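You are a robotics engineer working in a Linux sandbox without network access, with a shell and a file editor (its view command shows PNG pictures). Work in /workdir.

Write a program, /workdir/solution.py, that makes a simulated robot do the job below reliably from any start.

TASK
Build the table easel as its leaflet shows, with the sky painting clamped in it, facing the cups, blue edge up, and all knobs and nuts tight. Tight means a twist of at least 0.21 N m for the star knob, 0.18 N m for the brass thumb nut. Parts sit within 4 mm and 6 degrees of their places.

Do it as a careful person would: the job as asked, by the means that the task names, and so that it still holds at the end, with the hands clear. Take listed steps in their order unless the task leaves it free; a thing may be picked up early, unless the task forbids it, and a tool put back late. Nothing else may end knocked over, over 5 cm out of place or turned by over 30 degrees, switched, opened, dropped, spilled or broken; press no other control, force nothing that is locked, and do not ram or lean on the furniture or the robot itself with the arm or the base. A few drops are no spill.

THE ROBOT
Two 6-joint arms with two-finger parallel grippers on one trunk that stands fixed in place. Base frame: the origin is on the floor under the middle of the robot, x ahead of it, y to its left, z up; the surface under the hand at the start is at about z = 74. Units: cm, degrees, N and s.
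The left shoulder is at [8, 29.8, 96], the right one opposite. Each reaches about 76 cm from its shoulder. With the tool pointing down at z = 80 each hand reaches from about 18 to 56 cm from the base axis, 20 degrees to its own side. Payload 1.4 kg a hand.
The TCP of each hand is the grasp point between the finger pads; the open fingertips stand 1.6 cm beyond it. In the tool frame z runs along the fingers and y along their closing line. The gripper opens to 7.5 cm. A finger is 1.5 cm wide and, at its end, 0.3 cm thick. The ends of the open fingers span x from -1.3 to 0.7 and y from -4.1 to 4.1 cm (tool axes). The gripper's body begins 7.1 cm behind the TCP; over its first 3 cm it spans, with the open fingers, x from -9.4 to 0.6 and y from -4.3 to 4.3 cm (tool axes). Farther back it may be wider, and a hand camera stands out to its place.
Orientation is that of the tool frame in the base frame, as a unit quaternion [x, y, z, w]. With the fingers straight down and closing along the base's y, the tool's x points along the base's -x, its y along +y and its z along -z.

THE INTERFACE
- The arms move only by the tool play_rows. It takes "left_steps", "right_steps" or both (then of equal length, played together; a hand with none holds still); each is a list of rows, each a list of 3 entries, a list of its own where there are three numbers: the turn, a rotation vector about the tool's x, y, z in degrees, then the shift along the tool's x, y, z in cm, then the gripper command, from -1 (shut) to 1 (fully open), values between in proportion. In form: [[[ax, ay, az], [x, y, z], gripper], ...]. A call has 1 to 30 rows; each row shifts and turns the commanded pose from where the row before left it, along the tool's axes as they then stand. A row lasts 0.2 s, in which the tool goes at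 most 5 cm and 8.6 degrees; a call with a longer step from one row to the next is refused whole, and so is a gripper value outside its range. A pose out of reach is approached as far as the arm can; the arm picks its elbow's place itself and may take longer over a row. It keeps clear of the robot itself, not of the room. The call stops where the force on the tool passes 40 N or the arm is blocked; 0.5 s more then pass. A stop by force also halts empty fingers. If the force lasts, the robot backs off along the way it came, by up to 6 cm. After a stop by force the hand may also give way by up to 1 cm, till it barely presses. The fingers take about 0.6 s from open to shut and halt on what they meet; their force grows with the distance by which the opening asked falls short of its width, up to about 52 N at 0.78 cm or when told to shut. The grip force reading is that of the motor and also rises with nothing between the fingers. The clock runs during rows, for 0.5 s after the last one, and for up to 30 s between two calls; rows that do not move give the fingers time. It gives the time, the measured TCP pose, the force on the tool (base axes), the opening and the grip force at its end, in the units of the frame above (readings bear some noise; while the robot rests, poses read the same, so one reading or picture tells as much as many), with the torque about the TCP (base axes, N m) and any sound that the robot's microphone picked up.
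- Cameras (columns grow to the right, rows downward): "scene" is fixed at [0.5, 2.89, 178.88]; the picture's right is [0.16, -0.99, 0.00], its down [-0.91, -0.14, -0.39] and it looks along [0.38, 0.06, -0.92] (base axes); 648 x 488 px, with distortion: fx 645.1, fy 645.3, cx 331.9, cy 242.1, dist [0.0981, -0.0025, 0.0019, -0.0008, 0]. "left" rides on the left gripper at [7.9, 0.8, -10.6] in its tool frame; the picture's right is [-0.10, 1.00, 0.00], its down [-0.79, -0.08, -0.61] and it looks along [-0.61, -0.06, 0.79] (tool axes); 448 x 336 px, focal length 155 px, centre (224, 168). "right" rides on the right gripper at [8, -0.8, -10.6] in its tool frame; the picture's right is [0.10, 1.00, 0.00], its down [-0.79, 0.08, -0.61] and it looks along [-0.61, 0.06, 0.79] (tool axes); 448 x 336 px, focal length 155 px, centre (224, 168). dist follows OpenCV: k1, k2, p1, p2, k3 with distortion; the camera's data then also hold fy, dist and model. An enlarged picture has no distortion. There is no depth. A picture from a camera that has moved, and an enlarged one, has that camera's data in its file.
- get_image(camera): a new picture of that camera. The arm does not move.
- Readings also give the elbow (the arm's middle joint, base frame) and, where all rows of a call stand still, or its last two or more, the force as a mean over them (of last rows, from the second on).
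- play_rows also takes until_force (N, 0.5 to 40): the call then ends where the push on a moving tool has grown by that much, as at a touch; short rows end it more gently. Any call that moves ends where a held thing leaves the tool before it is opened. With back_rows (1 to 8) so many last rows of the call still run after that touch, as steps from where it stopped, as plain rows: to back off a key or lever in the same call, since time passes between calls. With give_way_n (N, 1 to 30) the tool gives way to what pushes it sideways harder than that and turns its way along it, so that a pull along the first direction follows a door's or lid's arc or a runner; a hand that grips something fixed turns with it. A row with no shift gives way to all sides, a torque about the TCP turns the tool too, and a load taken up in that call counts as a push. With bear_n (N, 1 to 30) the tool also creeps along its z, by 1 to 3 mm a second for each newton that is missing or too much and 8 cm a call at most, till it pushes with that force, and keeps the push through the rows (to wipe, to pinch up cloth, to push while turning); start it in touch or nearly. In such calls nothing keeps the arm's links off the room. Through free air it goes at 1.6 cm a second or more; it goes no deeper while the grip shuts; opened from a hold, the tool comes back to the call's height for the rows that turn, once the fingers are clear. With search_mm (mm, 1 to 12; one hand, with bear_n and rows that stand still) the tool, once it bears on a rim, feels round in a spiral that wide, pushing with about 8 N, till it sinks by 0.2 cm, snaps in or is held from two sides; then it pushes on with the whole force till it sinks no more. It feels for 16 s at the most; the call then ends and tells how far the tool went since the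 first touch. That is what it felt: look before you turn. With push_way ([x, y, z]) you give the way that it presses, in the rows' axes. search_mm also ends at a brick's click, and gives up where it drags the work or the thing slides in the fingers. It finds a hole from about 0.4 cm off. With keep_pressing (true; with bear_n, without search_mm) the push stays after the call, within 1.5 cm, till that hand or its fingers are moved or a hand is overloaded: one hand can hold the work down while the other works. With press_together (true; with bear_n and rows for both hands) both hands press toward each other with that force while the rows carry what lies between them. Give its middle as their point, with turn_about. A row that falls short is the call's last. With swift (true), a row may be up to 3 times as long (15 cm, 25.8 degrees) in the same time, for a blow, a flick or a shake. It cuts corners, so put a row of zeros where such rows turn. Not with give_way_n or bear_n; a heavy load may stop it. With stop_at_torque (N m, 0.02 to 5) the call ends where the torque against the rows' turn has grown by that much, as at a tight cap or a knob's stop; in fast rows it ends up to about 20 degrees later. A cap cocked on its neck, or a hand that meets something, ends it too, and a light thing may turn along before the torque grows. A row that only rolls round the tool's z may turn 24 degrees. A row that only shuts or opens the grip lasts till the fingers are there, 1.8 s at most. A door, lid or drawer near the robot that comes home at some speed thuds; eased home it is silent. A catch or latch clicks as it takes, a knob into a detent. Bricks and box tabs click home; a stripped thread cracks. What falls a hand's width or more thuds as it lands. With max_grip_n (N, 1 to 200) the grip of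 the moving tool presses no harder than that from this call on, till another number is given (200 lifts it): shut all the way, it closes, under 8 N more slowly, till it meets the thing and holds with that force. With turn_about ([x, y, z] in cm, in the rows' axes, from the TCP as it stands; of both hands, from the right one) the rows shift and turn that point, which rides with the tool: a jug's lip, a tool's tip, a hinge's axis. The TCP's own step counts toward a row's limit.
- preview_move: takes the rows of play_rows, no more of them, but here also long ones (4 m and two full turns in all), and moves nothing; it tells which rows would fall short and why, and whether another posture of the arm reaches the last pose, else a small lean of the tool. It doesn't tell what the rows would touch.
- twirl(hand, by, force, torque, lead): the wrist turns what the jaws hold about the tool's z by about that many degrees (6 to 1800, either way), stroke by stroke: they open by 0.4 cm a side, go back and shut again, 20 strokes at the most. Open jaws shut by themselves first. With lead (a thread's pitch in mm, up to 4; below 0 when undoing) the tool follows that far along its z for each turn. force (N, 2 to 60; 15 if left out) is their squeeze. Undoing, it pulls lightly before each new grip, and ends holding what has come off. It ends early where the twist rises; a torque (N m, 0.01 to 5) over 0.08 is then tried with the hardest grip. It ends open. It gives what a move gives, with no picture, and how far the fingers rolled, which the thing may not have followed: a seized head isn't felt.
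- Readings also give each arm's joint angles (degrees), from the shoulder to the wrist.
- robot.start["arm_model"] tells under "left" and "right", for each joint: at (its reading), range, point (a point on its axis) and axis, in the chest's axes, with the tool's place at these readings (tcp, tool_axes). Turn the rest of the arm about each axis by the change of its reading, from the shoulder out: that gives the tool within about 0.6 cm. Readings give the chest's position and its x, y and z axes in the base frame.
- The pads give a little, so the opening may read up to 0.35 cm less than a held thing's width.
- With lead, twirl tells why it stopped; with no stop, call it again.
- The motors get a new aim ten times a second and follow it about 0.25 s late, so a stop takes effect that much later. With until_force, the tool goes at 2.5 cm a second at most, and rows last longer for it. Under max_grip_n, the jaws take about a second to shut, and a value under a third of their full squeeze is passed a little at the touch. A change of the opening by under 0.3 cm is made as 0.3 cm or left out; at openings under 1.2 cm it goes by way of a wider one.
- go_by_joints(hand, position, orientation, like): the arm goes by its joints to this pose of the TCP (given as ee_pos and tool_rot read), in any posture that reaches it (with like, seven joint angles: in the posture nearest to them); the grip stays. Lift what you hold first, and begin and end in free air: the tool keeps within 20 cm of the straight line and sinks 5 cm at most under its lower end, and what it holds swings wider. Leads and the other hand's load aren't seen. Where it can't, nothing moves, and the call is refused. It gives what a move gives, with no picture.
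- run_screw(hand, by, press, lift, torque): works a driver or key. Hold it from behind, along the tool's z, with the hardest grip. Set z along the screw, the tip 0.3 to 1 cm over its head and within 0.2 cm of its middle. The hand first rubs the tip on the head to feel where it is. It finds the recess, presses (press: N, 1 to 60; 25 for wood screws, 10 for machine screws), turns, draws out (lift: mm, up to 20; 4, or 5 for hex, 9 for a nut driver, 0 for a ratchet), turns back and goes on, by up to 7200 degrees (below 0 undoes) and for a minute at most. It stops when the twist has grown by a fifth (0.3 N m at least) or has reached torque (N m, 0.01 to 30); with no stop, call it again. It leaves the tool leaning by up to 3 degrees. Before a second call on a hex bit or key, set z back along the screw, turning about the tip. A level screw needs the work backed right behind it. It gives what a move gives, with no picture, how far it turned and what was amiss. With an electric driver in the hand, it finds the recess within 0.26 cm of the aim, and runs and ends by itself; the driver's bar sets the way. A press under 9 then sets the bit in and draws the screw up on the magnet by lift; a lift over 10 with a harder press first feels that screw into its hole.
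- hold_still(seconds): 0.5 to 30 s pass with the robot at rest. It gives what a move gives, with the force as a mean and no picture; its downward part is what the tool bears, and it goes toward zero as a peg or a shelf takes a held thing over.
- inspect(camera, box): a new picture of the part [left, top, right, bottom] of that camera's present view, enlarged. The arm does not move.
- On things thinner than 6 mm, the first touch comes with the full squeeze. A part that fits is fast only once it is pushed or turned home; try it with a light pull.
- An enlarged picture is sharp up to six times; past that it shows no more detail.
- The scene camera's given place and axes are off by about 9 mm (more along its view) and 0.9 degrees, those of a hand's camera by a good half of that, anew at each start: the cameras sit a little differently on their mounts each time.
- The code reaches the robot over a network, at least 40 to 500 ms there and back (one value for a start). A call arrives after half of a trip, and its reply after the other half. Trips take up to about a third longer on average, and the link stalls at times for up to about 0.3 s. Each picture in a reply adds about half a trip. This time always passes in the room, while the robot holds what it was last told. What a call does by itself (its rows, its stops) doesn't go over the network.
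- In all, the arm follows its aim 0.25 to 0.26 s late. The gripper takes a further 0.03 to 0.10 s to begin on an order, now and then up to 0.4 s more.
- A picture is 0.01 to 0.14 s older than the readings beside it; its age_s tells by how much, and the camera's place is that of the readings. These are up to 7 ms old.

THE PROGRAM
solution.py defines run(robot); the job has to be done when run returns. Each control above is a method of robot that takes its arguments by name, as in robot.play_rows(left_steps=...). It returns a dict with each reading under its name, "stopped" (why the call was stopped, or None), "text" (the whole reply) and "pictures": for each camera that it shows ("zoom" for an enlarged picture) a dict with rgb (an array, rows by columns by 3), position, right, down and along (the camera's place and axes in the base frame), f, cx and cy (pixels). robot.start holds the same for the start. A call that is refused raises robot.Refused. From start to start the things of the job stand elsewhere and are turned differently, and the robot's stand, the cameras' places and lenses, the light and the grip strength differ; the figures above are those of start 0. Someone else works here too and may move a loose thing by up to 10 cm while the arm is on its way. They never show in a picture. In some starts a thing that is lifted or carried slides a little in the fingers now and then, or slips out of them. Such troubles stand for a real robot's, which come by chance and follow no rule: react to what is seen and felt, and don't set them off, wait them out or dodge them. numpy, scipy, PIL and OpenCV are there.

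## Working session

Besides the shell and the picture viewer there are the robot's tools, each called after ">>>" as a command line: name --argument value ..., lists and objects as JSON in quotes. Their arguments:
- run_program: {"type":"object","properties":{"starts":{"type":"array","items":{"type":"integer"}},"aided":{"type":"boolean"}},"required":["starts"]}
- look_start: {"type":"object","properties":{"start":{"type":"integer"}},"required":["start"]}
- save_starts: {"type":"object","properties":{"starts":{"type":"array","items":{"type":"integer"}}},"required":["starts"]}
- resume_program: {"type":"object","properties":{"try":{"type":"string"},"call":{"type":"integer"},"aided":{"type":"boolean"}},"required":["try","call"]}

Start 0 reads:
time: 0.0
left_ee_pos: [34.43, 27.4, 96.58]
left_tool_rot: [0.001, 1.0, 0.003, -0.002]
left_wrist_force: [-0.5, 0.5, -1.1]
left_torque: [0.02, 0.04, -0.04]
left_finger_gap: 7.49
left_grasp_force: 0.1
left_joint angles: [4.7, 12.8, 0.0, 93.5, 73.9, 90.3, 4.6]
left_elbow: [13.78, 29.4, 121.68]
right_ee_pos: [25.84, -8.71, 100.78]
right_tool_rot: [-0.002, 1.0, 0.005, 0.0]
right_wrist_force: [-1.1, -0.4, -0.1]
right_torque: [0.01, -0.03, -0.02]
right_finger_gap: 7.49
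right_grasp_force: 0.1
right_joint angles: [41.1, 11.0, 0.0, 86.1, 82.5, 89.6, 40.9]
right_elbow: [11.3, -25.39, 121.9]
chest position: [-0.02, -0.01, 96.0]
chest axes: [[1.0, 0.0004, 0.0], [-0.0004, 1.0, 0.0], [0.0, 0.0, 1.0]]
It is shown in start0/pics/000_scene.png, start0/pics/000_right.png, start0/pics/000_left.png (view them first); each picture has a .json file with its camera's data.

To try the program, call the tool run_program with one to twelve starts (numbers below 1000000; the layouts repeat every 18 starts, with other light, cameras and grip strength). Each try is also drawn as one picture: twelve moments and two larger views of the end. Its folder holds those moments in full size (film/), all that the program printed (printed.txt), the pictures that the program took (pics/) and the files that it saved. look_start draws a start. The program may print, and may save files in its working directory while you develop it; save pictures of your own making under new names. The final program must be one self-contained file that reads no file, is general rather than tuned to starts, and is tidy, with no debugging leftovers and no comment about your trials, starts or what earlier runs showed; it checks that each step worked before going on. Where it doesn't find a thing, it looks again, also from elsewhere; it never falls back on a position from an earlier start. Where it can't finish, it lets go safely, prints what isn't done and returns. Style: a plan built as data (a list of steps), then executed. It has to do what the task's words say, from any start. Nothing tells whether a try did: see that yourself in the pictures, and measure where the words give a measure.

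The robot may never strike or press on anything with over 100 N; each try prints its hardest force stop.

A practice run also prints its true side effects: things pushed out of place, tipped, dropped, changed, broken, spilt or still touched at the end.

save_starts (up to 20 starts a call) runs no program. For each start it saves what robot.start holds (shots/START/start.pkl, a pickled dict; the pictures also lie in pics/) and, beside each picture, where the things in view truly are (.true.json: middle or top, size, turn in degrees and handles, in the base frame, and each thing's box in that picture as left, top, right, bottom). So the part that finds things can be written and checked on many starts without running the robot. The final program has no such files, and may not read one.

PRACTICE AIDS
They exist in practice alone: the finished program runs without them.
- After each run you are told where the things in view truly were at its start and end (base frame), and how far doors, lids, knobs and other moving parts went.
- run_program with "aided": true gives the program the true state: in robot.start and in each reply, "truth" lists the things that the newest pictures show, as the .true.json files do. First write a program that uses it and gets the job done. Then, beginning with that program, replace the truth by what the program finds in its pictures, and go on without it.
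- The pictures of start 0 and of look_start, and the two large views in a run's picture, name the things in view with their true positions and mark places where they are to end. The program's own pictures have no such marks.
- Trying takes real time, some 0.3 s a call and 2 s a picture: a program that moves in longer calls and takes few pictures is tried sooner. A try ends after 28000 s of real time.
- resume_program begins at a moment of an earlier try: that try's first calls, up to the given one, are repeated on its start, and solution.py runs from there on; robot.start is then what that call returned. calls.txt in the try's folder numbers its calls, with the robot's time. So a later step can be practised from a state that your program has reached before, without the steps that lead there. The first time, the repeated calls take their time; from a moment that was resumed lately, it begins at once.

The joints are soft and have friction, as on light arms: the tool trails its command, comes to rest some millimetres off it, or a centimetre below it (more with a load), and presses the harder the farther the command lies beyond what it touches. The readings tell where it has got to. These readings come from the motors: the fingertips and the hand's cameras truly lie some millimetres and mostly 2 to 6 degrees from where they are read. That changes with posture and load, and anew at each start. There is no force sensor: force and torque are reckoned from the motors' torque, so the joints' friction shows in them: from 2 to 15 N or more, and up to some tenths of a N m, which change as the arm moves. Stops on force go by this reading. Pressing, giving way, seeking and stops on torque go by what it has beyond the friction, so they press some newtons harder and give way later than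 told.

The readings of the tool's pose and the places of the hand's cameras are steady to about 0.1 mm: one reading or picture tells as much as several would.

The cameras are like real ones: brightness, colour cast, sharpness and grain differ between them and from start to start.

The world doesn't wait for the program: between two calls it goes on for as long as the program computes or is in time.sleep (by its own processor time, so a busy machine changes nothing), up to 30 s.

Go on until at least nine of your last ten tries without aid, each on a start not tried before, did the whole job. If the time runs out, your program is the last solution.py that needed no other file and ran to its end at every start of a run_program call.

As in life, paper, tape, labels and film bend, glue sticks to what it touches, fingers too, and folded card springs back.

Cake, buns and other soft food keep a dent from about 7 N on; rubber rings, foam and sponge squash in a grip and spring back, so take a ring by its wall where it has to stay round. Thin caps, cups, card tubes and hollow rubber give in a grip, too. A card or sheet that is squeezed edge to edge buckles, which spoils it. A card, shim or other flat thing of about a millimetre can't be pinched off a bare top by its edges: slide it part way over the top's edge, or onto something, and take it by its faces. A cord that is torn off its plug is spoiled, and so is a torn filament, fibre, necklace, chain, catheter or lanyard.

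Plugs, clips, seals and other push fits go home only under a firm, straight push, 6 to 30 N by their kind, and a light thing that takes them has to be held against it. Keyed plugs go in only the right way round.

```bash
cd /workdir; ls -laR . | head -50; cat start0/pics/*.json; nproc; free -g; python3 -V
```

```text
.:
total 16
drwxr-xr-x  4 agent agent 4096 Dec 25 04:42 .
drwxr-xr-x 22 root  root  4096 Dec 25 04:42 ..
drwxr-xr-x  2 agent agent 4096 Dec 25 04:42 pics
drwxr-xr-x  3 agent agent 4096 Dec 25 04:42 start0

./pics:
total 8
drwxr-xr-x 2 agent agent 4096 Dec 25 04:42 .
drwxr-xr-x 4 agent agent 4096 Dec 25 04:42 ..

./start0:
total 12
drwxr-xr-x 3 agent agent 4096 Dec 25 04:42 .
drwxr-xr-x 4 agent agent 4096 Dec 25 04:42 ..
drwxr-xr-x 2 agent agent 4096 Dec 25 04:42 pics

./start0/pics:
total 932
drwxr-xr-x 2 agent agent   4096 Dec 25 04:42 .
drwxr-xr-x 3 agent agent   4096 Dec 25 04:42 ..
-rw-r--r-- 1 agent agent    197 Jan  1  1970 000_left.json
-rw-r--r-- 1 agent agent 226203 Jan  1  1970 000_left.png
-rw-r--r-- 1 agent agent    196 Jan  1  1970 000_right.json
-rw-r--r-- 1 agent agent 251782 Jan  1  1970 000_right.png
-rw-r--r-- 1 agent agent    272 Jan  1  1970 000_scene.json
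-rw-r--r-- 1 agent agent 447266 Jan  1  1970 000_scene.png
{"position": [26.55, 28.12, 107.28], "right": [0.0988, 0.9951, 0.0045], "down": [0.7888, -0.0811, 0.6093], "along": [0.6067, -0.0567, -0.7929], "f": 155.0, "cx": 224.0, "cy": 168.0, "age_s": 0.025}{"position": [17.98, -9.73, 111.47], "right": [-0.1028, 0.9947, 0.0091], "down": [0.7859, 0.0756, 0.6137], "along": [0.6097, 0.0702, -0.7895], "f": 155.0, "cx": 224.0, "cy": 168.0, "age_s": 0.051}{"position": [0.5, 2.89, 178.88], "right": [0.1557, -0.9878, 0.0], "down": [-0.9103, -0.1435, -0.3883], "along": [0.3835, 0.0605, -0.9215], "f": 645.1, "cx": 331.9, "cy": 242.1, "fy": 645.3, "dist": [0.0981, -0.0025, 0.0019, -0.0008, 0], "model": "radial", "age_s": 0.036}2
               total        used        free      shared  buff/cache   available
Mem:               3           0           3           0           0           3
Swap:              0           0           0
Python 3.13.15
```

View /workdir/start0/pics/000_scene.png

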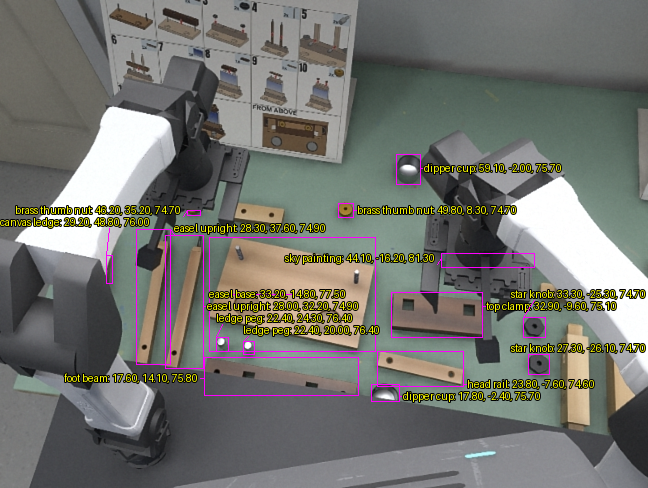

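View /workdir/start0/pics/000_right.png

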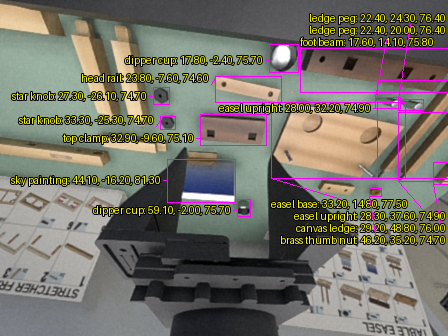

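View /workdir/start0/pics/000_left.png

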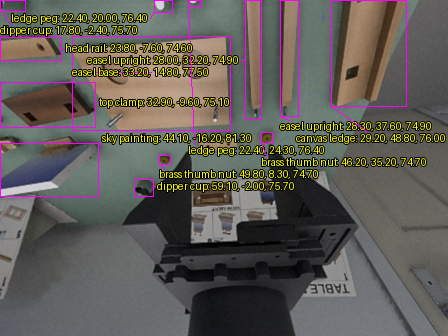

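>>> save_starts --starts '[0,1,2,3,4,5,6,7,8,9,10,11,12,13,14,15,16,17]'

```text
shots/0: start.pkl, pics/000_scene.true.json, pics/000_right.true.json, pics/000_left.true.json
shots/1: start.pkl, pics/000_scene.true.json, pics/000_right.true.json, pics/000_left.true.json
shots/2: start.pkl, pics/000_scene.true.json, pics/000_right.true.json, pics/000_left.true.json
shots/3: start.pkl, pics/000_scene.true.json, pics/000_right.true.json, pics/000_left.true.json
shots/4: start.pkl, pics/000_scene.true.json, pics/000_right.true.json, pics/000_left.true.json
shots/5: start.pkl, pics/000_scene.true.json, pics/000_right.true.json, pics/000_left.true.json
shots/6: start.pkl, pics/000_scene.true.json, pics/000_right.true.json, pics/000_left.true.json
shots/7: start.pkl, pics/000_scene.true.json, pics/000_right.true.json, pics/000_left.true.json
shots/8: start.pkl, pics/000_scene.true.json, pics/000_right.true.json, pics/000_left.true.json
shots/9: start.pkl, pics/000_scene.true.json, pics/000_right.true.json, pics/000_left.true.json
shots/10: start.pkl, pics/000_scene.true.json, pics/000_right.true.json, pics/000_left.true.json
shots/11: start.pkl, pics/000_scene.true.json, pics/000_right.true.json, pics/000_left.true.json
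shots/12: start.pkl, pics/000_scene.true.json, pics/000_right.true.json, pics/000_left.true.json
shots/13: start.pkl, pics/000_scene.true.json, pics/000_right.true.json, pics/000_left.true.json
shots/14: start.pkl, pics/000_scene.true.json, pics/000_right.true.json, pics/000_left.true.json
shots/15: start.pkl, pics/000_scene.true.json, pics/000_right.true.json, pics/000_left.true.json
shots/16: start.pkl, pics/000_scene.true.json, pics/000_right.true.json, pics/000_left.true.json
shots/17: start.pkl, pics/000_scene.true.json, pics/000_right.true.json, pics/000_left.true.json
```

>>> look_start --start 1

```text
time: 0.0
left_ee_pos: [28.05, 18.14, 101.39]
left_tool_rot: [0.002, 1.0, -0.003, 0.001]
left_wrist_force: [-0.3, 0.3, -0.8]
left_torque: [-0.01, 0.0, 0.01]
left_finger_gap: 7.5
left_grasp_force: 0.0
left_joint angles: [24.0, 4.1, 0.0, 92.7, 83.0, 89.7, 23.8]
left_elbow: [9.51, 28.4, 122.29]
right_ee_pos: [31.98, -9.57, 96.28]
right_tool_rot: [-0.002, 1.0, 0.005, 0.001]
right_wrist_force: [-0.7, -0.9, -0.4]
right_torque: [0.04, -0.03, -0.01]
right_finger_gap: 7.5
right_grasp_force: 0.0
right_joint angles: [33.7, 20.5, 0.0, 84.2, 74.9, 89.6, 33.5]
right_elbow: [15.39, -23.81, 120.7]
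chest position: [0.01, -0.01, 95.99]
chest axes: [[1.0, 0.0, 0.0], [0.0, 1.0, 0.0], [0.0, 0.0, 1.0]]
pictures: runs/002_start1/pics/000_scene.png, runs/002_start1/pics/000_right.png, runs/002_start1/pics/000_left.png
```

```bash
cd /workdir; cat shots/0/pics/000_scene.true.json; echo; python3 -c "
import pickle
s=pickle.load(open('shots/0/start.pkl','rb'))
for k,v in s.items():
    if k!='pictures': print(k, repr(v))
for k,v in s['pictures'].items(): print(k,{a:(b if a!='rgb' else b.shape) for a,b in v.items()})
"; pip list 2>/dev/null; which gcc g++ cc
```

```text
{"time_s": 0.0, "things": [{"name": "easel base", "centre": [33.2, 14.8, 77.5], "size": [25.0, 14.5, 7.0], "yaw": -94.0, "tilt": 0, "foot_top_z": [74.0, 81.0], "box": [209, 237, 375, 351]}, {"name": "foot beam", "centre": [17.6, 14.1, 75.8], "size": [24.0, 4.0, 3.6], "yaw": -91.0, "tilt": 0, "foot_top_z": [74.0, 77.6], "box": [204, 357, 358, 395]}, {"name": "easel upright", "centre": [28.0, 32.2, 74.9], "size": [1.8, 1.8, 26.2], "yaw": -88.0, "tilt": 90, "foot_top_z": [74.0, 75.8], "box": [165, 235, 203, 368]}, {"name": "ledge peg", "centre": [22.4, 20.0, 76.4], "size": [1.4, 1.4, 4.9], "yaw": 104.0, "tilt": 0, "foot_top_z": [74.0, 78.9], "box": [243, 341, 254, 354]}, {"name": "dipper cup", "centre": [17.8, -2.4, 75.7], "size": [4.4, 4.4, 3.4], "yaw": -95.0, "tilt": 0, "foot_top_z": [74.0, 77.4], "box": [371, 384, 399, 401]}, {"name": "easel upright", "centre": [28.3, 37.6, 74.9], "size": [1.8, 1.8, 26.2], "yaw": -85.0, "tilt": 90, "foot_top_z": [74.0, 75.8], "box": [136, 229, 170, 364]}, {"name": "ledge peg", "centre": [22.4, 24.3, 76.4], "size": [1.4, 1.4, 4.9], "yaw": -16.0, "tilt": 0, "foot_top_z": [74.0, 78.9], "box": [216, 337, 228, 351]}, {"name": "dipper cup", "centre": [59.1, -2.0, 75.7], "size": [4.4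, 4.4, 3.4], "yaw": 117.0, "tilt": 0, "foot_top_z": [74.0, 77.4], "box": [396, 154, 420, 184]}, {"name": "canvas ledge", "centre": [29.2, 48.8, 76.0], "size": [21.0, 5.6, 4.0], "yaw": -168.0, "tilt": 0, "foot_top_z": [74.0, 78.0], "box": [106, 255, 112, 283]}, {"name": "sky painting", "centre": [44.1, -16.2, 81.3], "size": [18.0, 1.8, 13.0], "yaw": -86.0, "tilt": 0, "foot_top_z": [74.8, 87.8], "box": [441, 253, 534, 267]}, {"name": "top clamp", "centre": [32.9, -9.6, 75.1], "size": [15.0, 5.8, 2.3], "yaw": -87.0, "tilt": 0, "foot_top_z": [74.0, 76.3], "box": [391, 292, 482, 337]}, {"name": "head rail", "centre": [23.8, -7.6, 74.6], "size": [13.6, 2.4, 1.2], "yaw": 86.0, "tilt": 0, "foot_top_z": [74.0, 75.2], "box": [377, 351, 463, 386]}, {"name": "star knob", "centre": [27.3, -26.1, 74.7], "size": [3.2, 3.2, 1.5], "yaw": 91.0, "tilt": 0, "foot_top_z": [74.0, 75.5], "box": [528, 354, 549, 374]}, {"name": "brass thumb nut", "centre": [46.2, 35.2, 74.7], "size": [2.6, 2.6, 1.5], "yaw": 81.0, "tilt": 0, "foot_top_z": [74.0, 75.5], "box": [187, 210, 200, 215]}, {"name": "star knob", "centre": [33.3, -25.3, 74.7], "size": [3.2, 3.2, 1.5], "yaw": 0.0, "tilt": 0, "foot_top_z": [74.0, 75.5], "box": [523, 317, 545, 337]}, {"name": "brass thumb nut", "centre": [49.8, 8.3, 74.7], "size": [2.6, 2.6, 1.5], "yaw": -87.0, "tilt": 0, "foot_top_z": [74.0, 75.5], "box": [338, 203, 353, 217]}]}
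stopped None
text 'time: 0.0\nleft_ee_pos: [34.43, 27.4, 96.58]\nleft_tool_rot: [0.001, 1.0, 0.003, -0.002]\nleft_wrist_force: [-0.5, 0.5, -1.1]\nleft_torque: [0.02, 0.04, -0.04]\nleft_finger_gap: 7.49\nleft_grasp_force: 0.1\nleft_joint angles: [4.7, 12.8, 0.0, 93.5, 73.9, 90.3, 4.6]\nleft_elbow: [13.78, 29.4, 121.68]\nright_ee_pos: [25.84, -8.71, 100.78]\nright_tool_rot: [-0.002, 1.0, 0.005, 0.0]\nright_wrist_force: [-1.1, -0.4, -0.1]\nright_torque: [0.01, -0.03, -0.02]\nright_finger_gap: 7.49\nright_grasp_force: 0.1\nright_joint angles: [41.1, 11.0, 0.0, 86.1, 82.5, 89.6, 40.9]\nright_elbow: [11.3, -25.39, 121.9]\nchest position: [-0.02, -0.01, 96.0]\nchest axes: [[1.0, 0.0004, 0.0], [-0.0004, 1.0, 0.0], [0.0, 0.0, 1.0]]'
time 0.0
left_ee_pos [34.43, 27.4, 96.58]
left_tool_rot [0.001, 1.0, 0.003, -0.002]
left_wrist_force [-0.5, 0.5, -1.1]
left_torque [0.02, 0.04, -0.04]
left_finger_gap 7.49
left_grasp_force 0.1
left_joint angles [4.7, 12.8, 0.0, 93.5, 73.9, 90.3, 4.6]
left_elbow [13.78, 29.4, 121.68]
right_ee_pos [25.84, -8.71, 100.78]
right_tool_rot [-0.002, 1.0, 0.005, 0.0]
right_wrist_force [-1.1, -0.4, -0.1]
right_torque [0.01, -0.03, -0.02]
right_finger_gap 7.49
right_grasp_force 0.1
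right_joint angles [41.1, 11.0, 0.0, 86.1, 82.5, 89.6, 40.9]
right_elbow [11.3, -25.39, 121.9]
chest position [-0.02, -0.01, 96.0]
chest axes [[1.0, 0.0004, 0.0], [-0.0004, 1.0, 0.0], [0.0, 0.0, 1.0]]
arm_model {'left': {'at': [4.72, 12.83, 0.0, 93.55, 73.87, 90.31, 4.56], 'range': [[-148.0, 173.0], [-88.0, 118.0], [0.0, 0.0], [2.0, 175.0], [-88.0, 88.0], [2.0, 178.0], [-118.0, 118.0]], 'point': [[6.0, 30.0, -4.09], [7.99, 29.83, 0.0], [7.99, 29.83, 0.0], [13.83, 29.35, 25.74], [38.95, 27.28, 24.59], [42.85, 26.96, 17.18], [38.9, 27.3, 13.66]], 'axis': [[0.0, 0.0, -1.0], [0.0823, 0.9966, 0.0], [0.0, 0.0, 0.0], [0.0823, 0.9966, 0.0], [0.0823, 0.9966, 0.0], [0.9966, -0.0823, -0.0042], [0.0037, -0.0057, 1.0]], 'slides': [False, False, False, False, False, False, False], 'tcp': [34.45, 27.39, 0.58], 'tool_axes': [[-1.0, 0.0027, 0.0037], [0.0028, 1.0, 0.0056], [-0.0037, 0.0057, -1.0]]}, 'right': {'at': [41.08, 11.0, 0.0, 86.14, 82.46, 89.59, 40.86], 'range': [[-148.0, 173.0], [-88.0, 118.0], [0.0, 0.0], [2.0, 175.0], [-88.0, 88.0], [2.0, 178.0], [-118.0, 118.0]], 'point': [[6.0, -30.0, -4.09], [7.51, -28.68, 0.0], [7.51, -28.68, 0.0], [11.3, -25.37, 25.92], [30.19, -8.91, 28.83], [33.21, -6.28, 21.45], [30.23, -8.84, 17.9]], 'axis': [[0.0, 0.0, 1.0], [-0.6571, 0.7538, 0.0], [0.0, 0.0, 0.0], [-0.6571, 0.7538, 0.0], [-0.6571, 0.7538, 0.0], [-0.7538, -0.6571, -0.007], [0.0006, 0.01, -1.0]], 'slides': [False, False, False, False, False, False, False], 'tcp': [25.84, -8.73, 4.79], 'tool_axes': [[-1.0, -0.0039, -0.0006], [-0.0039, 0.9999, 0.01], [0.0006, 0.01, -1.0]]}}
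scene {'position': array([  0.5 ,   2.89, 178.88]), 'right': array([ 0.1557, -0.9878,  0.    ]), 'down': array([-0.9103, -0.1435, -0.3883]), 'along': array([ 0.3835,  0.0605, -0.9215]), 'f': 645.1, 'cx': 331.9, 'cy': 242.1, 'fy': 645.3, 'dist': array([ 0.0981, -0.0025,  0.0019, -0.0008,  0.    ]), 'model': 'radial', 'age_s': 0.036, 'rgb': (488, 648, 3)}
right {'position': array([ 17.98,  -9.73, 111.47]), 'right': array([-0.1028,  0.9947,  0.0091]), 'down': array([0.7859, 0.0756, 0.6137]), 'along': array([ 0.6097,  0.0702, -0.7895]), 'f': 155.0, 'cx': 224.0, 'cy': 168.0, 'age_s': 0.051, 'rgb': (336, 448, 3)}
left {'position': array([ 26.55,  28.12, 107.28]), 'right': array([0.0988, 0.9951, 0.0045]), 'down': array([ 0.7888, -0.0811,  0.6093]), 'along': array([ 0.6067, -0.0567, -0.7929]), 'f': 155.0, 'cx': 224.0, 'cy': 168.0, 'age_s': 0.025, 'rgb': (336, 448, 3)}which: no gcc in (/usr/local/sbin:/usr/local/bin:/usr/sbin:/usr/bin:/sbin:/bin)
which: no g++ in (/usr/local/sbin:/usr/local/bin:/usr/sbin:/usr/bin:/sbin:/bin)
which: no cc in (/usr/local/sbin:/usr/local/bin:/usr/sbin:/usr/bin:/sbin:/bin)
```

```bash
cd /workdir; mkdir -p tmp; python3 -c "
from PIL import Image
for k in range(3):
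    W=Image.new('RGB',(648*3,488*2))
    for i in range(6):
        W.paste(Image.open(f'shots/{k*6+i}/pics/000_scene.png'),((i%3)*648,(i//3)*488))
    W.save(f'tmp/m{k}.png')
"
```

```text
(no output)
```

View /workdir/tmp/m0.png

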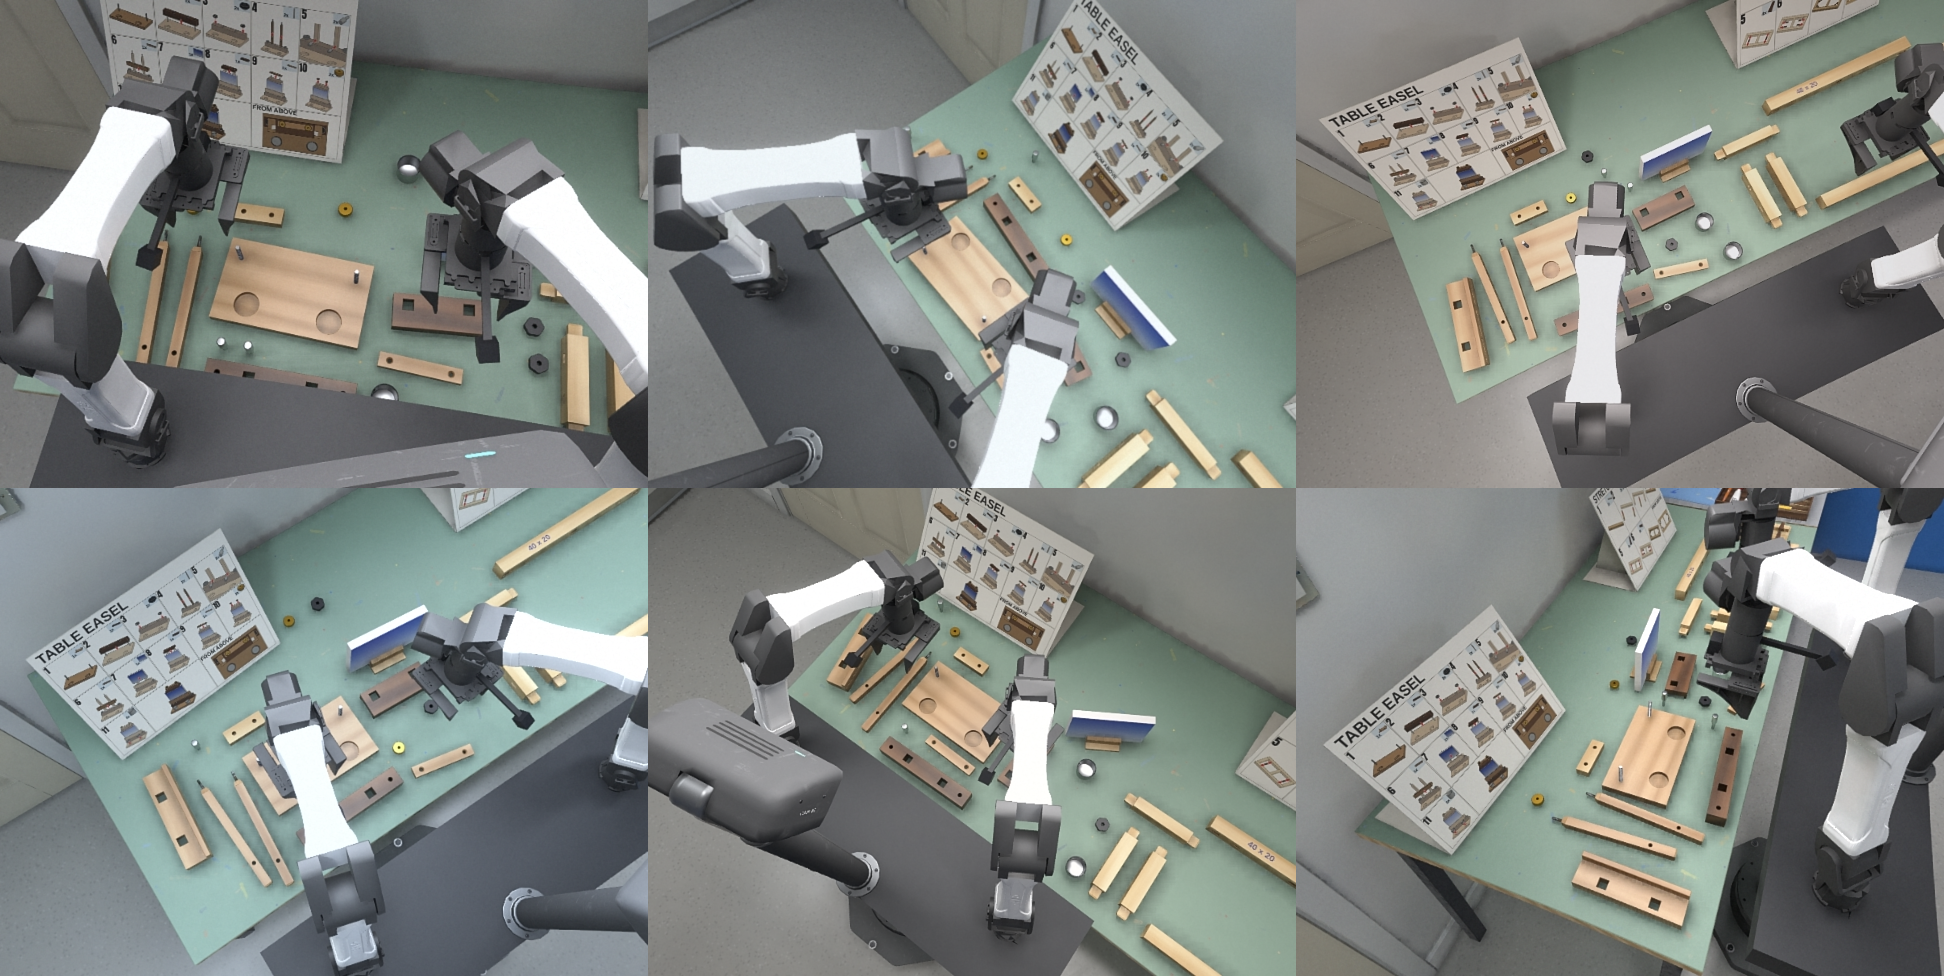

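View /workdir/tmp/m1.png

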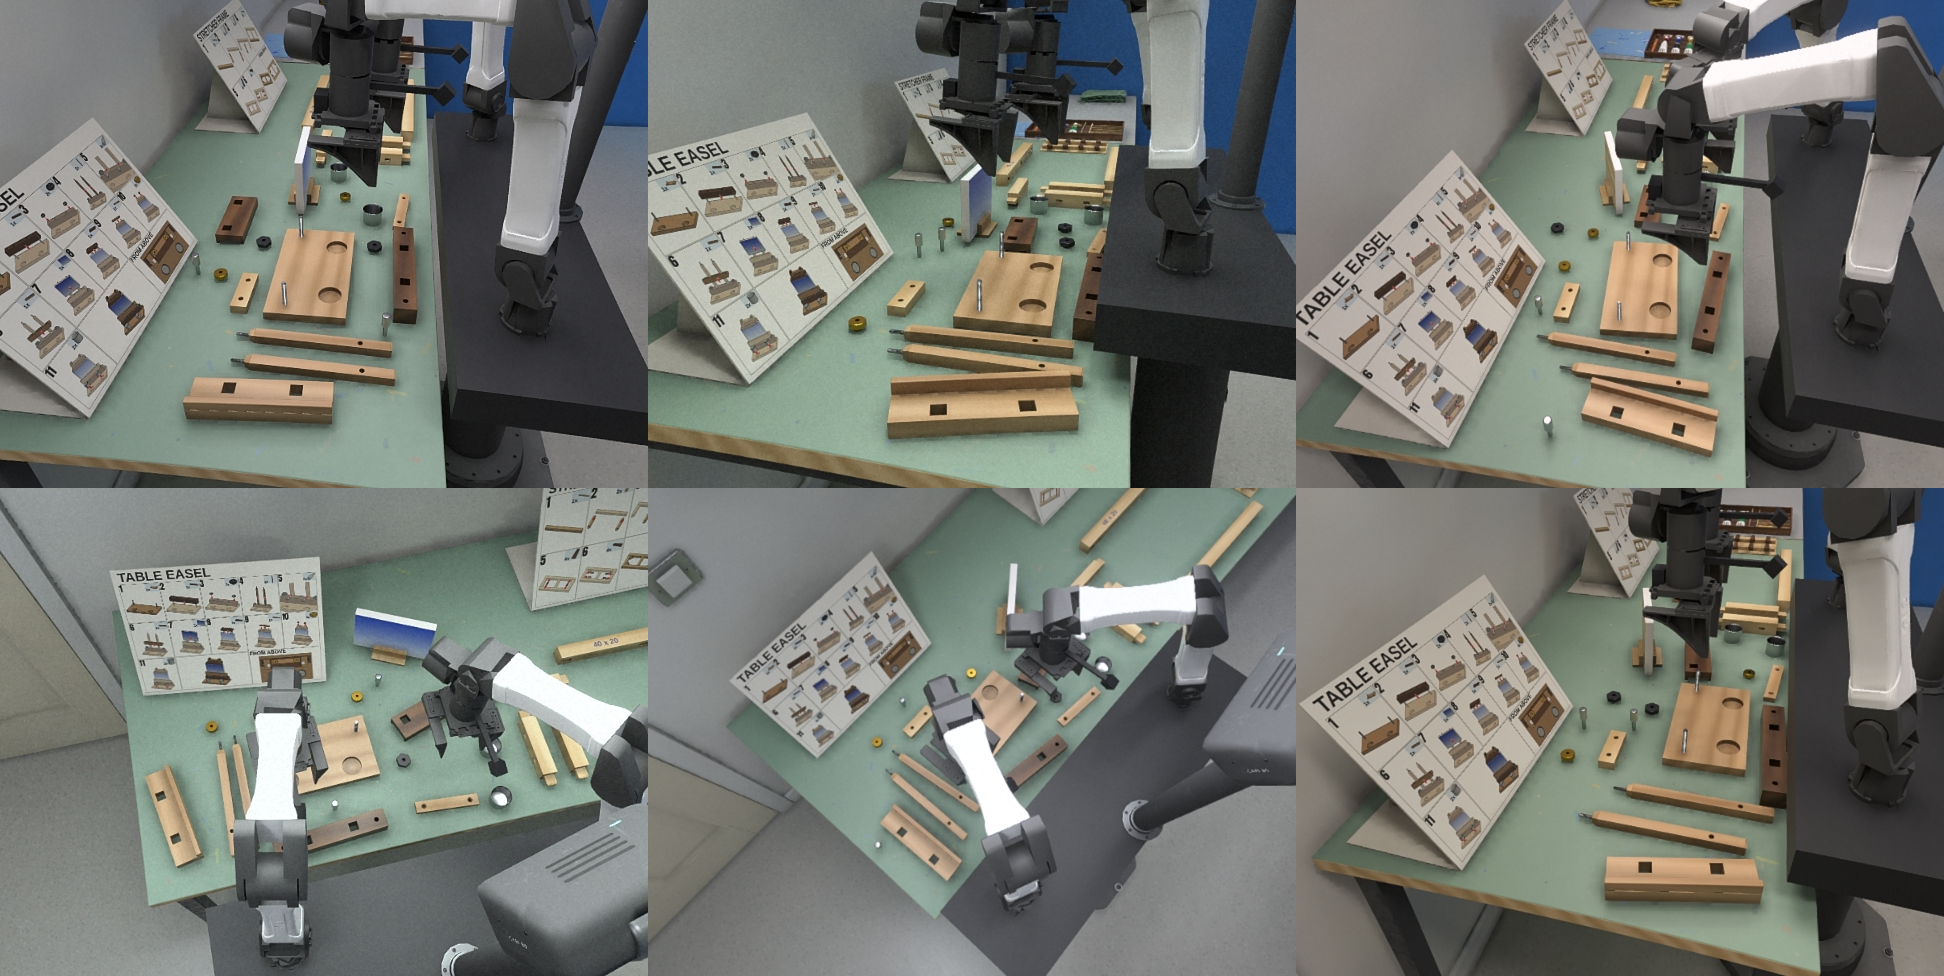

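View /workdir/tmp/m2.png

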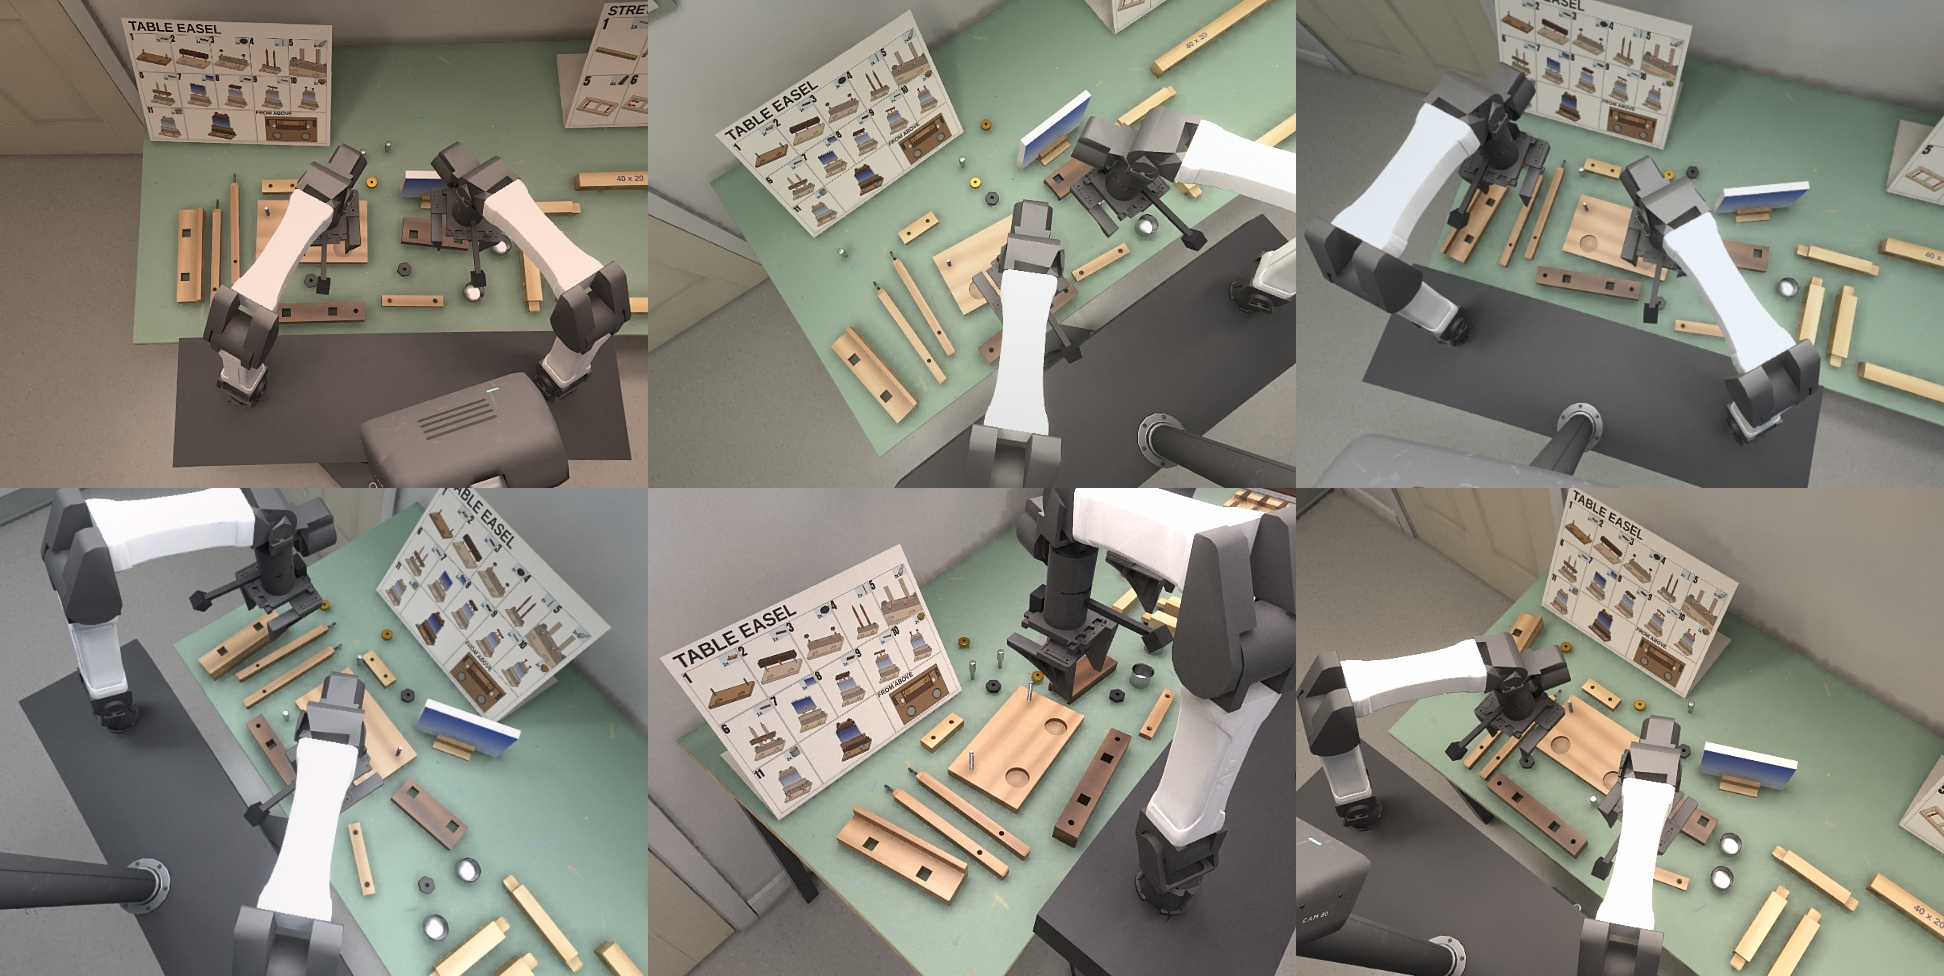

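```bash
cd /workdir; python3 -c "
import json,pickle,glob,numpy as np, collections
allt=collections.defaultdict(list)
for s in range(18):
    T={}
    for c in ['scene','left','right']:
        for t in json.load(open(f'shots/{s}/pics/000_{c}.true.json'))['things']:
            T[(t['name'],tuple(t['centre']))]=t
    for k,t in T.items(): allt[k[0]].append((s,t))
    st=pickle.load(open(f'shots/{s}/start.pkl','rb'))
    p=st['pictures']['scene']
    print(s,p['position'],p['along'],p['f'],p['rgb'].shape,st['pictures']['left']['f'],st['pictures']['left']['rgb'].shape,st['chest position'])
for n,l in allt.items():
    print(n,set(tuple(t['size']) for s,t in l),set(tuple(t['foot_top_z']) for s,t in l), set(k for s,t in l for k in t))
    print('   ',' '.join(f'{s}:({t[\"centre\"][0]:.0f},{t[\"centre\"][1]:.0f},{t[\"yaw\"]:.0f})' for s,t in l))
"; python3 -c "
import numpy,scipy,cv2,PIL;print(numpy.__version__,scipy.__version__,cv2.__version__,PIL.__version__)"; python3 -c "help('modules')" 2>/dev/null | tr -s ' \n' ' ' | cut -c1-4000
```

```text
0 [  0.5    2.89 178.88] [ 0.3835  0.0605 -0.9215] 645.1 (488, 648, 3) 155.0 (336, 448, 3) [-0.02, -0.01, 96.0]
1 [ 26.08 -11.25 178.27] [ 0.1814  0.2484 -0.9515] 465.7 (488, 648, 3) 155.0 (336, 448, 3) [0.01, -0.01, 95.99]
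2 [ 18.58  19.63 186.34] [ 0.1828 -0.0851 -0.9795] 452.4 (488, 648, 3) 155.0 (336, 448, 3) [0.01, 0.01, 95.98]
3 [ 12.93  30.26 206.96] [ 0.2358 -0.1621 -0.9582] 645.1 (488, 648, 3) 155.0 (336, 448, 3) [0.0, -0.01, 95.99]
4 [  0.86 -28.41 208.55] [ 0.2761  0.2047 -0.9391] 585.3 (488, 648, 3) 155.0 (336, 448, 3) [-0.01, 0.02, 96.01]
5 [ 27.37  67.99 157.76] [ 0.2332 -0.5956 -0.7687] 451.4 (488, 648, 3) 155.0 (336, 448, 3) [-0.01, 0.02, 96.01]
6 [ 27.31  85.31 141.04] [ 0.0958 -0.7777 -0.6213] 511.7 (488, 648, 3) 155.0 (336, 448, 3) [0.01, -0.02, 96.0]
7 [ 14.1  100.84 116.79] [ 0.2283 -0.8894 -0.3961] 550.5 (488, 648, 3) 155.0 (336, 448, 3) [0.01, 0.03, 95.98]
8 [ 32.44  84.62 147.18] [ 0.1304 -0.7318 -0.6689] 474.7 (488, 648, 3) 155.0 (336, 448, 3) [0.0, -0.03, 96.0]
9 [ -5.35  25.6  208.79] [ 0.3766 -0.0908 -0.9219] 645.1 (488, 648, 3) 155.0 (336, 448, 3) [-0.02, -0.0, 96.0]
10 [  9.29  36.24 208.94] [ 0.1945 -0.2294 -0.9537] 547.1 (488, 648, 3) 155.0 (336, 448, 3) [0.01, 0.01, 96.0]
11 [ 26.18  86.88 135.27] [ 0.1989 -0.7651 -0.6124] 508.0 (488, 648, 3) 155.0 (336, 448, 3) [-0.0, -0.01, 96.01]
12 [  2.3   13.79 216.57] [ 0.2603 -0.0036 -0.9655] 645.1 (488, 648, 3) 155.0 (336, 448, 3) [-0.01, 0.0, 96.03]
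13 [ 23.31  19.7  181.66] [ 0.2033 -0.1395 -0.9691] 497.2 (488, 648, 3) 155.0 (336, 448, 3) [-0.01, -0.0, 95.99]
14 [ 11.72  -6.12 182.29] [ 0.2163  0.0598 -0.9745] 460.2 (488, 648, 3) 155.0 (336, 448, 3) [0.0, 0.01, 96.03]
15 [ 20.02 -20.01 175.12] [ 0.177   0.2497 -0.952 ] 479.1 (488, 648, 3) 155.0 (336, 448, 3) [-0.01, -0.01, 95.99]
16 [  7.02  66.46 151.47] [ 0.4174 -0.4844 -0.7688] 507.6 (488, 648, 3) 155.0 (336, 448, 3) [-0.02, 0.01, 96.01]
17 [  8.31 -30.7  205.44] [ 0.3237  0.2408 -0.915 ] 645.1 (488, 648, 3) 155.0 (336, 448, 3) [-0.01, 0.01, 96.0]
easel base {(25.0, 14.5, 7.0)} {(74.0, 81.0)} {'box', 'foot_top_z', 'yaw', 'tilt', 'name', 'size', 'centre'}
    0:(33,15,-94) 1:(39,10,95) 2:(44,22,-91) 3:(44,15,-90) 4:(39,8,-91) 5:(44,7,-89) 6:(40,11,-89) 7:(30,21,-87) 8:(42,17,-85) 9:(44,16,-88) 10:(38,3,92) 11:(30,7,-88) 12:(41,17,-91) 13:(40,3,-96) 14:(36,4,-91) 15:(44,5,-90) 16:(39,16,-84) 17:(45,6,-89)
foot beam {(24.0, 4.0, 3.6)} {(74.0, 77.6)} {'box', 'foot_top_z', 'yaw', 'tilt', 'name', 'size', 'centre'}
    0:(18,14,-91) 1:(53,10,-95) 2:(26,21,-94) 3:(30,15,91) 4:(22,5,-89) 5:(27,7,-86) 6:(22,10,-88) 7:(17,21,-91) 8:(28,18,-96) 9:(26,17,-86) 10:(23,6,-100) 11:(18,13,-88) 12:(22,17,-90) 13:(26,6,-88) 14:(23,8,-83) 15:(27,7,-90) 16:(23,15,-81) 17:(26,7,-91)
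easel upright {(1.8, 1.8, 26.2)} {(74.0, 75.8)} {'box', 'foot_top_z', 'yaw', 'tilt', 'name', 'size', 'centre'}
    0:(28,32,-88) 0:(28,38,-85) 1:(46,28,-94) 1:(43,33,-95) 2:(40,38,-94) 2:(42,44,-89) 3:(37,32,-95) 3:(39,37,-88) 4:(35,23,-90) 4:(38,29,-98) 5:(40,23,-93) 5:(44,30,-87) 6:(37,29,-91) 6:(37,34,-90) 7:(32,38,-86) 7:(30,43,-89) 8:(47,33,-92) 8:(41,38,-90) 9:(41,33,-90) 9:(40,37,-92) 10:(38,22,-84) 10:(36,28,-89) 11:(31,28,-90) 11:(34,35,-90) 12:(42,34,-88) 12:(36,38,-90) 13:(43,22,-93) 13:(39,28,-88) 14:(38,24,-91) 14:(35,28,-93) 15:(40,23,-90) 15:(42,29,-92) 16:(37,33,-89) 16:(38,38,-88) 17:(39,22,-90) 17:(39,26,-89)
ledge peg {(1.4, 1.4, 4.9)} {(74.0, 78.9)} {'box', 'foot_top_z', 'yaw', 'tilt', 'name', 'size', 'centre'}
    0:(22,20,104) 0:(22,24,-16) 1:(48,47,-57) 1:(69,24,-44) 2:(58,7,39) 2:(51,3,-161) 3:(58,34,149) 3:(59,10,129) 4:(59,29,20) 4:(27,15,-2) 5:(33,-6,152) 5:(46,-9,-103) 6:(25,25,-160) 6:(62,14,-77) 7:(48,7,139) 7:(51,11,45) 8:(61,27,99) 8:(52,50,-171) 9:(32,15,45) 9:(59,-2,-20) 10:(37,42,22) 10:(58,13,-80) 11:(44,11,152) 11:(54,13,-56) 12:(60,-1,69) 12:(58,5,-95) 13:(63,-3,52) 13:(61,30,107) 14:(53,32,65) 14:(49,18,34) 15:(33,15,42) 15:(54,17,-91) 16:(55,2,-58) 16:(57,8,-124) 17:(35,-1,71) 17:(65,-5,-135)
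dipper cup {(4.4, 4.4, 3.4)} {(74.0, 77.4)} {'box', 'foot_top_z', 'yaw', 'tilt', 'name', 'size', 'centre'}
    0:(18,-2,-95) 0:(59,-2,117) 1:(34,-24,63) 1:(44,-29,17) 2:(26,-13,82) 2:(35,-10,-131) 3:(37,-22,-90) 3:(43,-26,169) 4:(24,-35,3) 4:(44,-25,-1) 5:(36,-24,94) 5:(34,-31,142) 6:(30,-8,128) 6:(39,-26,37) 7:(20,-16,-152) 7:(33,-20,-25) 8:(32,-23,-101) 8:(36,-15,-110) 9:(26,-20,-12) 9:(38,-22,152) 10:(25,-29,-157) 10:(35,-32,-5) 11:(29,-30,78) 11:(19,-26,119) 12:(26,-19,143) 12:(36,-25,110) 13:(28,-28,9) 13:(39,-22,67) 14:(35,-36,-162) 14:(30,-20,-89) 15:(44,-31,-178) 15:(33,-35,-2) 16:(30,-14,87) 16:(33,-24,99) 17:(45,-28,96) 17:(38,-31,-174)
canvas ledge {(21.0, 5.6, 4.0)} {(74.0, 78.0)} {'box', 'foot_top_z', 'yaw', 'tilt', 'name', 'size', 'centre'}
    0:(29,49,-168) 1:(43,40,-2) 2:(37,52,-9) 3:(48,45,-5) 4:(37,38,11) 5:(37,38,0) 6:(43,41,-175) 7:(28,52,18) 8:(37,45,-6) 9:(38,48,11) 10:(30,35,2) 11:(30,43,-167) 12:(36,44,0) 13:(36,38,9) 14:(31,38,171) 15:(35,36,5) 16:(39,46,11) 17:(52,37,12)
sky painting {(18.0, 1.8, 13.0)} {(74.8, 87.8)} {'box', 'foot_top_z', 'yaw', 'tilt', 'name', 'size', 'centre'}
    0:(44,-16,-86) 1:(61,-16,-89) 2:(53,-10,-89) 3:(54,-11,-95) 4:(54,-24,-59) 5:(55,-20,-85) 6:(46,-17,-87) 7:(44,-6,-91) 8:(55,-15,-70) 9:(67,-7,-117) 10:(52,-24,-53) 11:(48,-17,-75) 12:(49,-13,-92) 13:(56,-22,-86) 14:(52,-24,-69) 15:(60,-9,-56) 16:(50,-13,-83) 17:(59,-22,-66)
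top clamp {(15.0, 5.8, 2.3)} {(74.0, 76.3)} {'box', 'foot_top_z', 'yaw', 'tilt', 'name', 'size', 'centre'}
    0:(33,-10,-87) 1:(46,-14,-102) 2:(43,-3,-89) 3:(46,-8,-93) 4:(38,-13,-1) 5:(45,-20,-84) 6:(59,-4,-88) 7:(34,-2,-86) 8:(44,-10,-90) 9:(49,-10,-71) 10:(39,-20,-76) 11:(36,-17,-81) 12:(40,-11,82) 13:(47,-24,-88) 14:(40,-23,-83) 15:(45,-18,-77) 16:(39,-7,-97) 17:(44,-17,-85)
head rail {(13.6, 2.4, 1.2)} {(74.0, 75.2)} {'box', 'foot_top_z', 'yaw', 'tilt', 'name', 'size', 'centre'}
    0:(24,-8,86) 1:(32,-11,-95) 2:(27,0,-103) 3:(27,-8,-101) 4:(29,3,88) 5:(27,-19,-111) 6:(23,-12,-95) 7:(18,-3,-98) 8:(27,-8,-100) 9:(28,-9,-95) 10:(23,-16,-97) 11:(18,-12,-96) 12:(24,-5,-92) 13:(27,-15,-96) 14:(21,-20,-81) 15:(29,-18,-113) 16:(23,-8,-82) 17:(32,-20,108)
star knob {(3.2, 3.2, 1.5)} {(74.0, 75.5)} {'box', 'foot_top_z', 'yaw', 'tilt', 'name', 'size', 'centre'}
    0:(27,-26,91) 0:(33,-25,0) 1:(55,-23,-78) 1:(56,-8,21) 2:(34,-0,-124) 2:(64,9,-125) 3:(38,-12,127) 3:(72,-6,130) 4:(36,-35,32) 4:(55,-1,16) 5:(37,-13,113) 5:(63,-29,-21) 6:(52,3,88) 6:(29,2,-105) 7:(24,-1,79) 7:(25,-9,-179) 8:(35,-2,19) 8:(65,2,113) 9:(39,-2,93) 9:(60,-20,-136) 10:(29,-14,-88) 10:(53,0,-137) 11:(51,2,147) 11:(42,4,-112) 12:(31,-4,71) 12:(29,17,69) 13:(34,-30,-179) 13:(53,-4,20) 14:(24,-9,84) 14:(57,-8,134) 15:(58,5,-154) 15:(36,-29,-144) 16:(52,8,69) 16:(31,-6,-37) 17:(56,-9,16) 17:(34,16,154)
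brass thumb nut {(2.6, 2.6, 1.5)} {(74.0, 75.5)} {'box', 'foot_top_z', 'yaw', 'tilt', 'name', 'size', 'centre'}
    0:(46,35,81) 0:(50,8,-87) 1:(60,33,20) 1:(62,4,58) 2:(34,9,99) 2:(56,17,-173) 3:(35,-1,0) 3:(72,2,-176) 4:(49,-9,-91) 4:(56,22,21) 5:(62,28,-163) 5:(60,-10,147) 6:(57,14,-124) 6:(37,-17,77) 7:(51,38,54) 7:(51,-7,33) 8:(60,14,-42) 8:(56,2,8) 9:(57,4,119) 9:(57,38,68) 10:(50,-5,-151) 10:(56,24,86) 11:(54,22,130) 11:(24,-14,-141) 12:(55,16,171) 12:(52,3,126) 13:(58,-3,117) 13:(68,-14,-25) 14:(54,-3,176) 14:(47,33,10) 15:(56,34,163) 15:(63,19,-89) 16:(47,-0,74) 16:(65,2,169) 17:(60,5,132) 17:(61,28,-163)
2.3.5 1.16.1 4.12.0 12.3.0
 Please wait a moment while I gather a list of all available modules... OpenGL _stat fcntl readline PIL _statistics filecmp reprlib __future__ _string fileinput resource __hello__ _strptime fnmatch rlcompleter __phello__ _struct fractions robot_link _abc _suggestions fsspec runpy _aix_support _symtable ftplib sched _android_support _sysconfig functools scipy _apple_support _sysconfigdata__linux_x86_64-linux-gnu gc secrets _ast _testbuffer genericpath select _asyncio _testcapi getopt selectors _bisect _testclinic getpass shelve _blake2 _testclinic_limited gettext shlex _bz2 _testexternalinspection glfw shutil _codecs _testimportmultiple glob signal _codecs_cn _testinternalcapi graphlib site _codecs_hk _testlimitedcapi grp smtplib _codecs_iso2022 _testmultiphase gzip socket _codecs_jp _testsinglephase hashlib socketserver _codecs_kr _thread heapq sqlite3 _codecs_tw _threading_local hmac sre_compile _collections _tokenize html sre_constants _collections_abc _tracemalloc http sre_parse _colorize _typing idlelib ssl _compat_pickle _uuid imaplib stat _compression _warnings importlib statistics _contextvars _weakref importlib_resources string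 _csv _weakrefset inspect stringprep _ctypes _xxtestfuzz io struct _ctypes_test _zoneinfo ipaddress subprocess _curses abc itertools symtable _curses_panel absl json sys _datetime antigravity keyword sysconfig _dbm argparse linecache syslog _decimal array locale tabnanny _elementtree ast logging tarfile _functools asyncio lzma tempfile _gdbm atexit mailbox termios _hashlib base64 marshal test _heapq bdb math textwrap _imp binascii mimetypes this _interpchannels bisect mmap threading _interpqueues builtins modulefinder time _interpreters bz2 mujoco timeit _io cProfile multiprocessing tkinter _ios_support calendar netrc token _json cmath ntpath tokenize _locale cmd nturl2path tomllib _lsprof code numbers trace _lzma codecs numpy traceback _markupbase codeop opcode tracemalloc _md5 collections operator tty _multibytecodec colorsys optparse turtle _multiprocessing compileall os turtledemo _opcode concurrent pathlib types _opcode_metadata configparser pdb typing _operator contextlib pickle typing_extensions _osx_support contextvars pickletools unicodedata _pickle copy pkgutil unittest _posixshmem copyreg platform urllib _posixsubprocess csv plistlib uuid _py_abc ctypes poplib venv _pydatetime curses posix warnings _pydecimal cv2 posixpath wave _pyio dataclasses pprint weakref _pylong datetime profile webbrowser _pyrepl dbm pstats wsgiref _queue decimal pty xml _random difflib pwd xmlrpc _sha1 dis py_compile xxlimited _sha2 doctest pyclbr xxlimited_35 _sha3 email pydoc xxsubtype _signal encodings pydoc_data zipapp _sitebuiltins ensurepip pyexpat zipfile _socket enum queue zipimport _sqlite3 errno quopri zipp _sre etils random zlib _ssl faulthandler re zoneinfo Enter any module name to get more help. Or, type "modules spam" to search for modules whose name or summary contain the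 string "spam". 
```

```bash
cd /workdir; cat > solution.py <<'EOF'
def run(robot):
    # start 9
    for b in [(105,70,225,160),(205,65,335,160),(110,115,230,210),(215,110,335,205)]:
        r=robot.inspect(camera='scene',box=list(b))
        print(r['text'])
        print({k:(v if k!='rgb' else v.shape) for k,v in r['pictures']['zoom'].items()})
EOF
```

```text
(no output)
```

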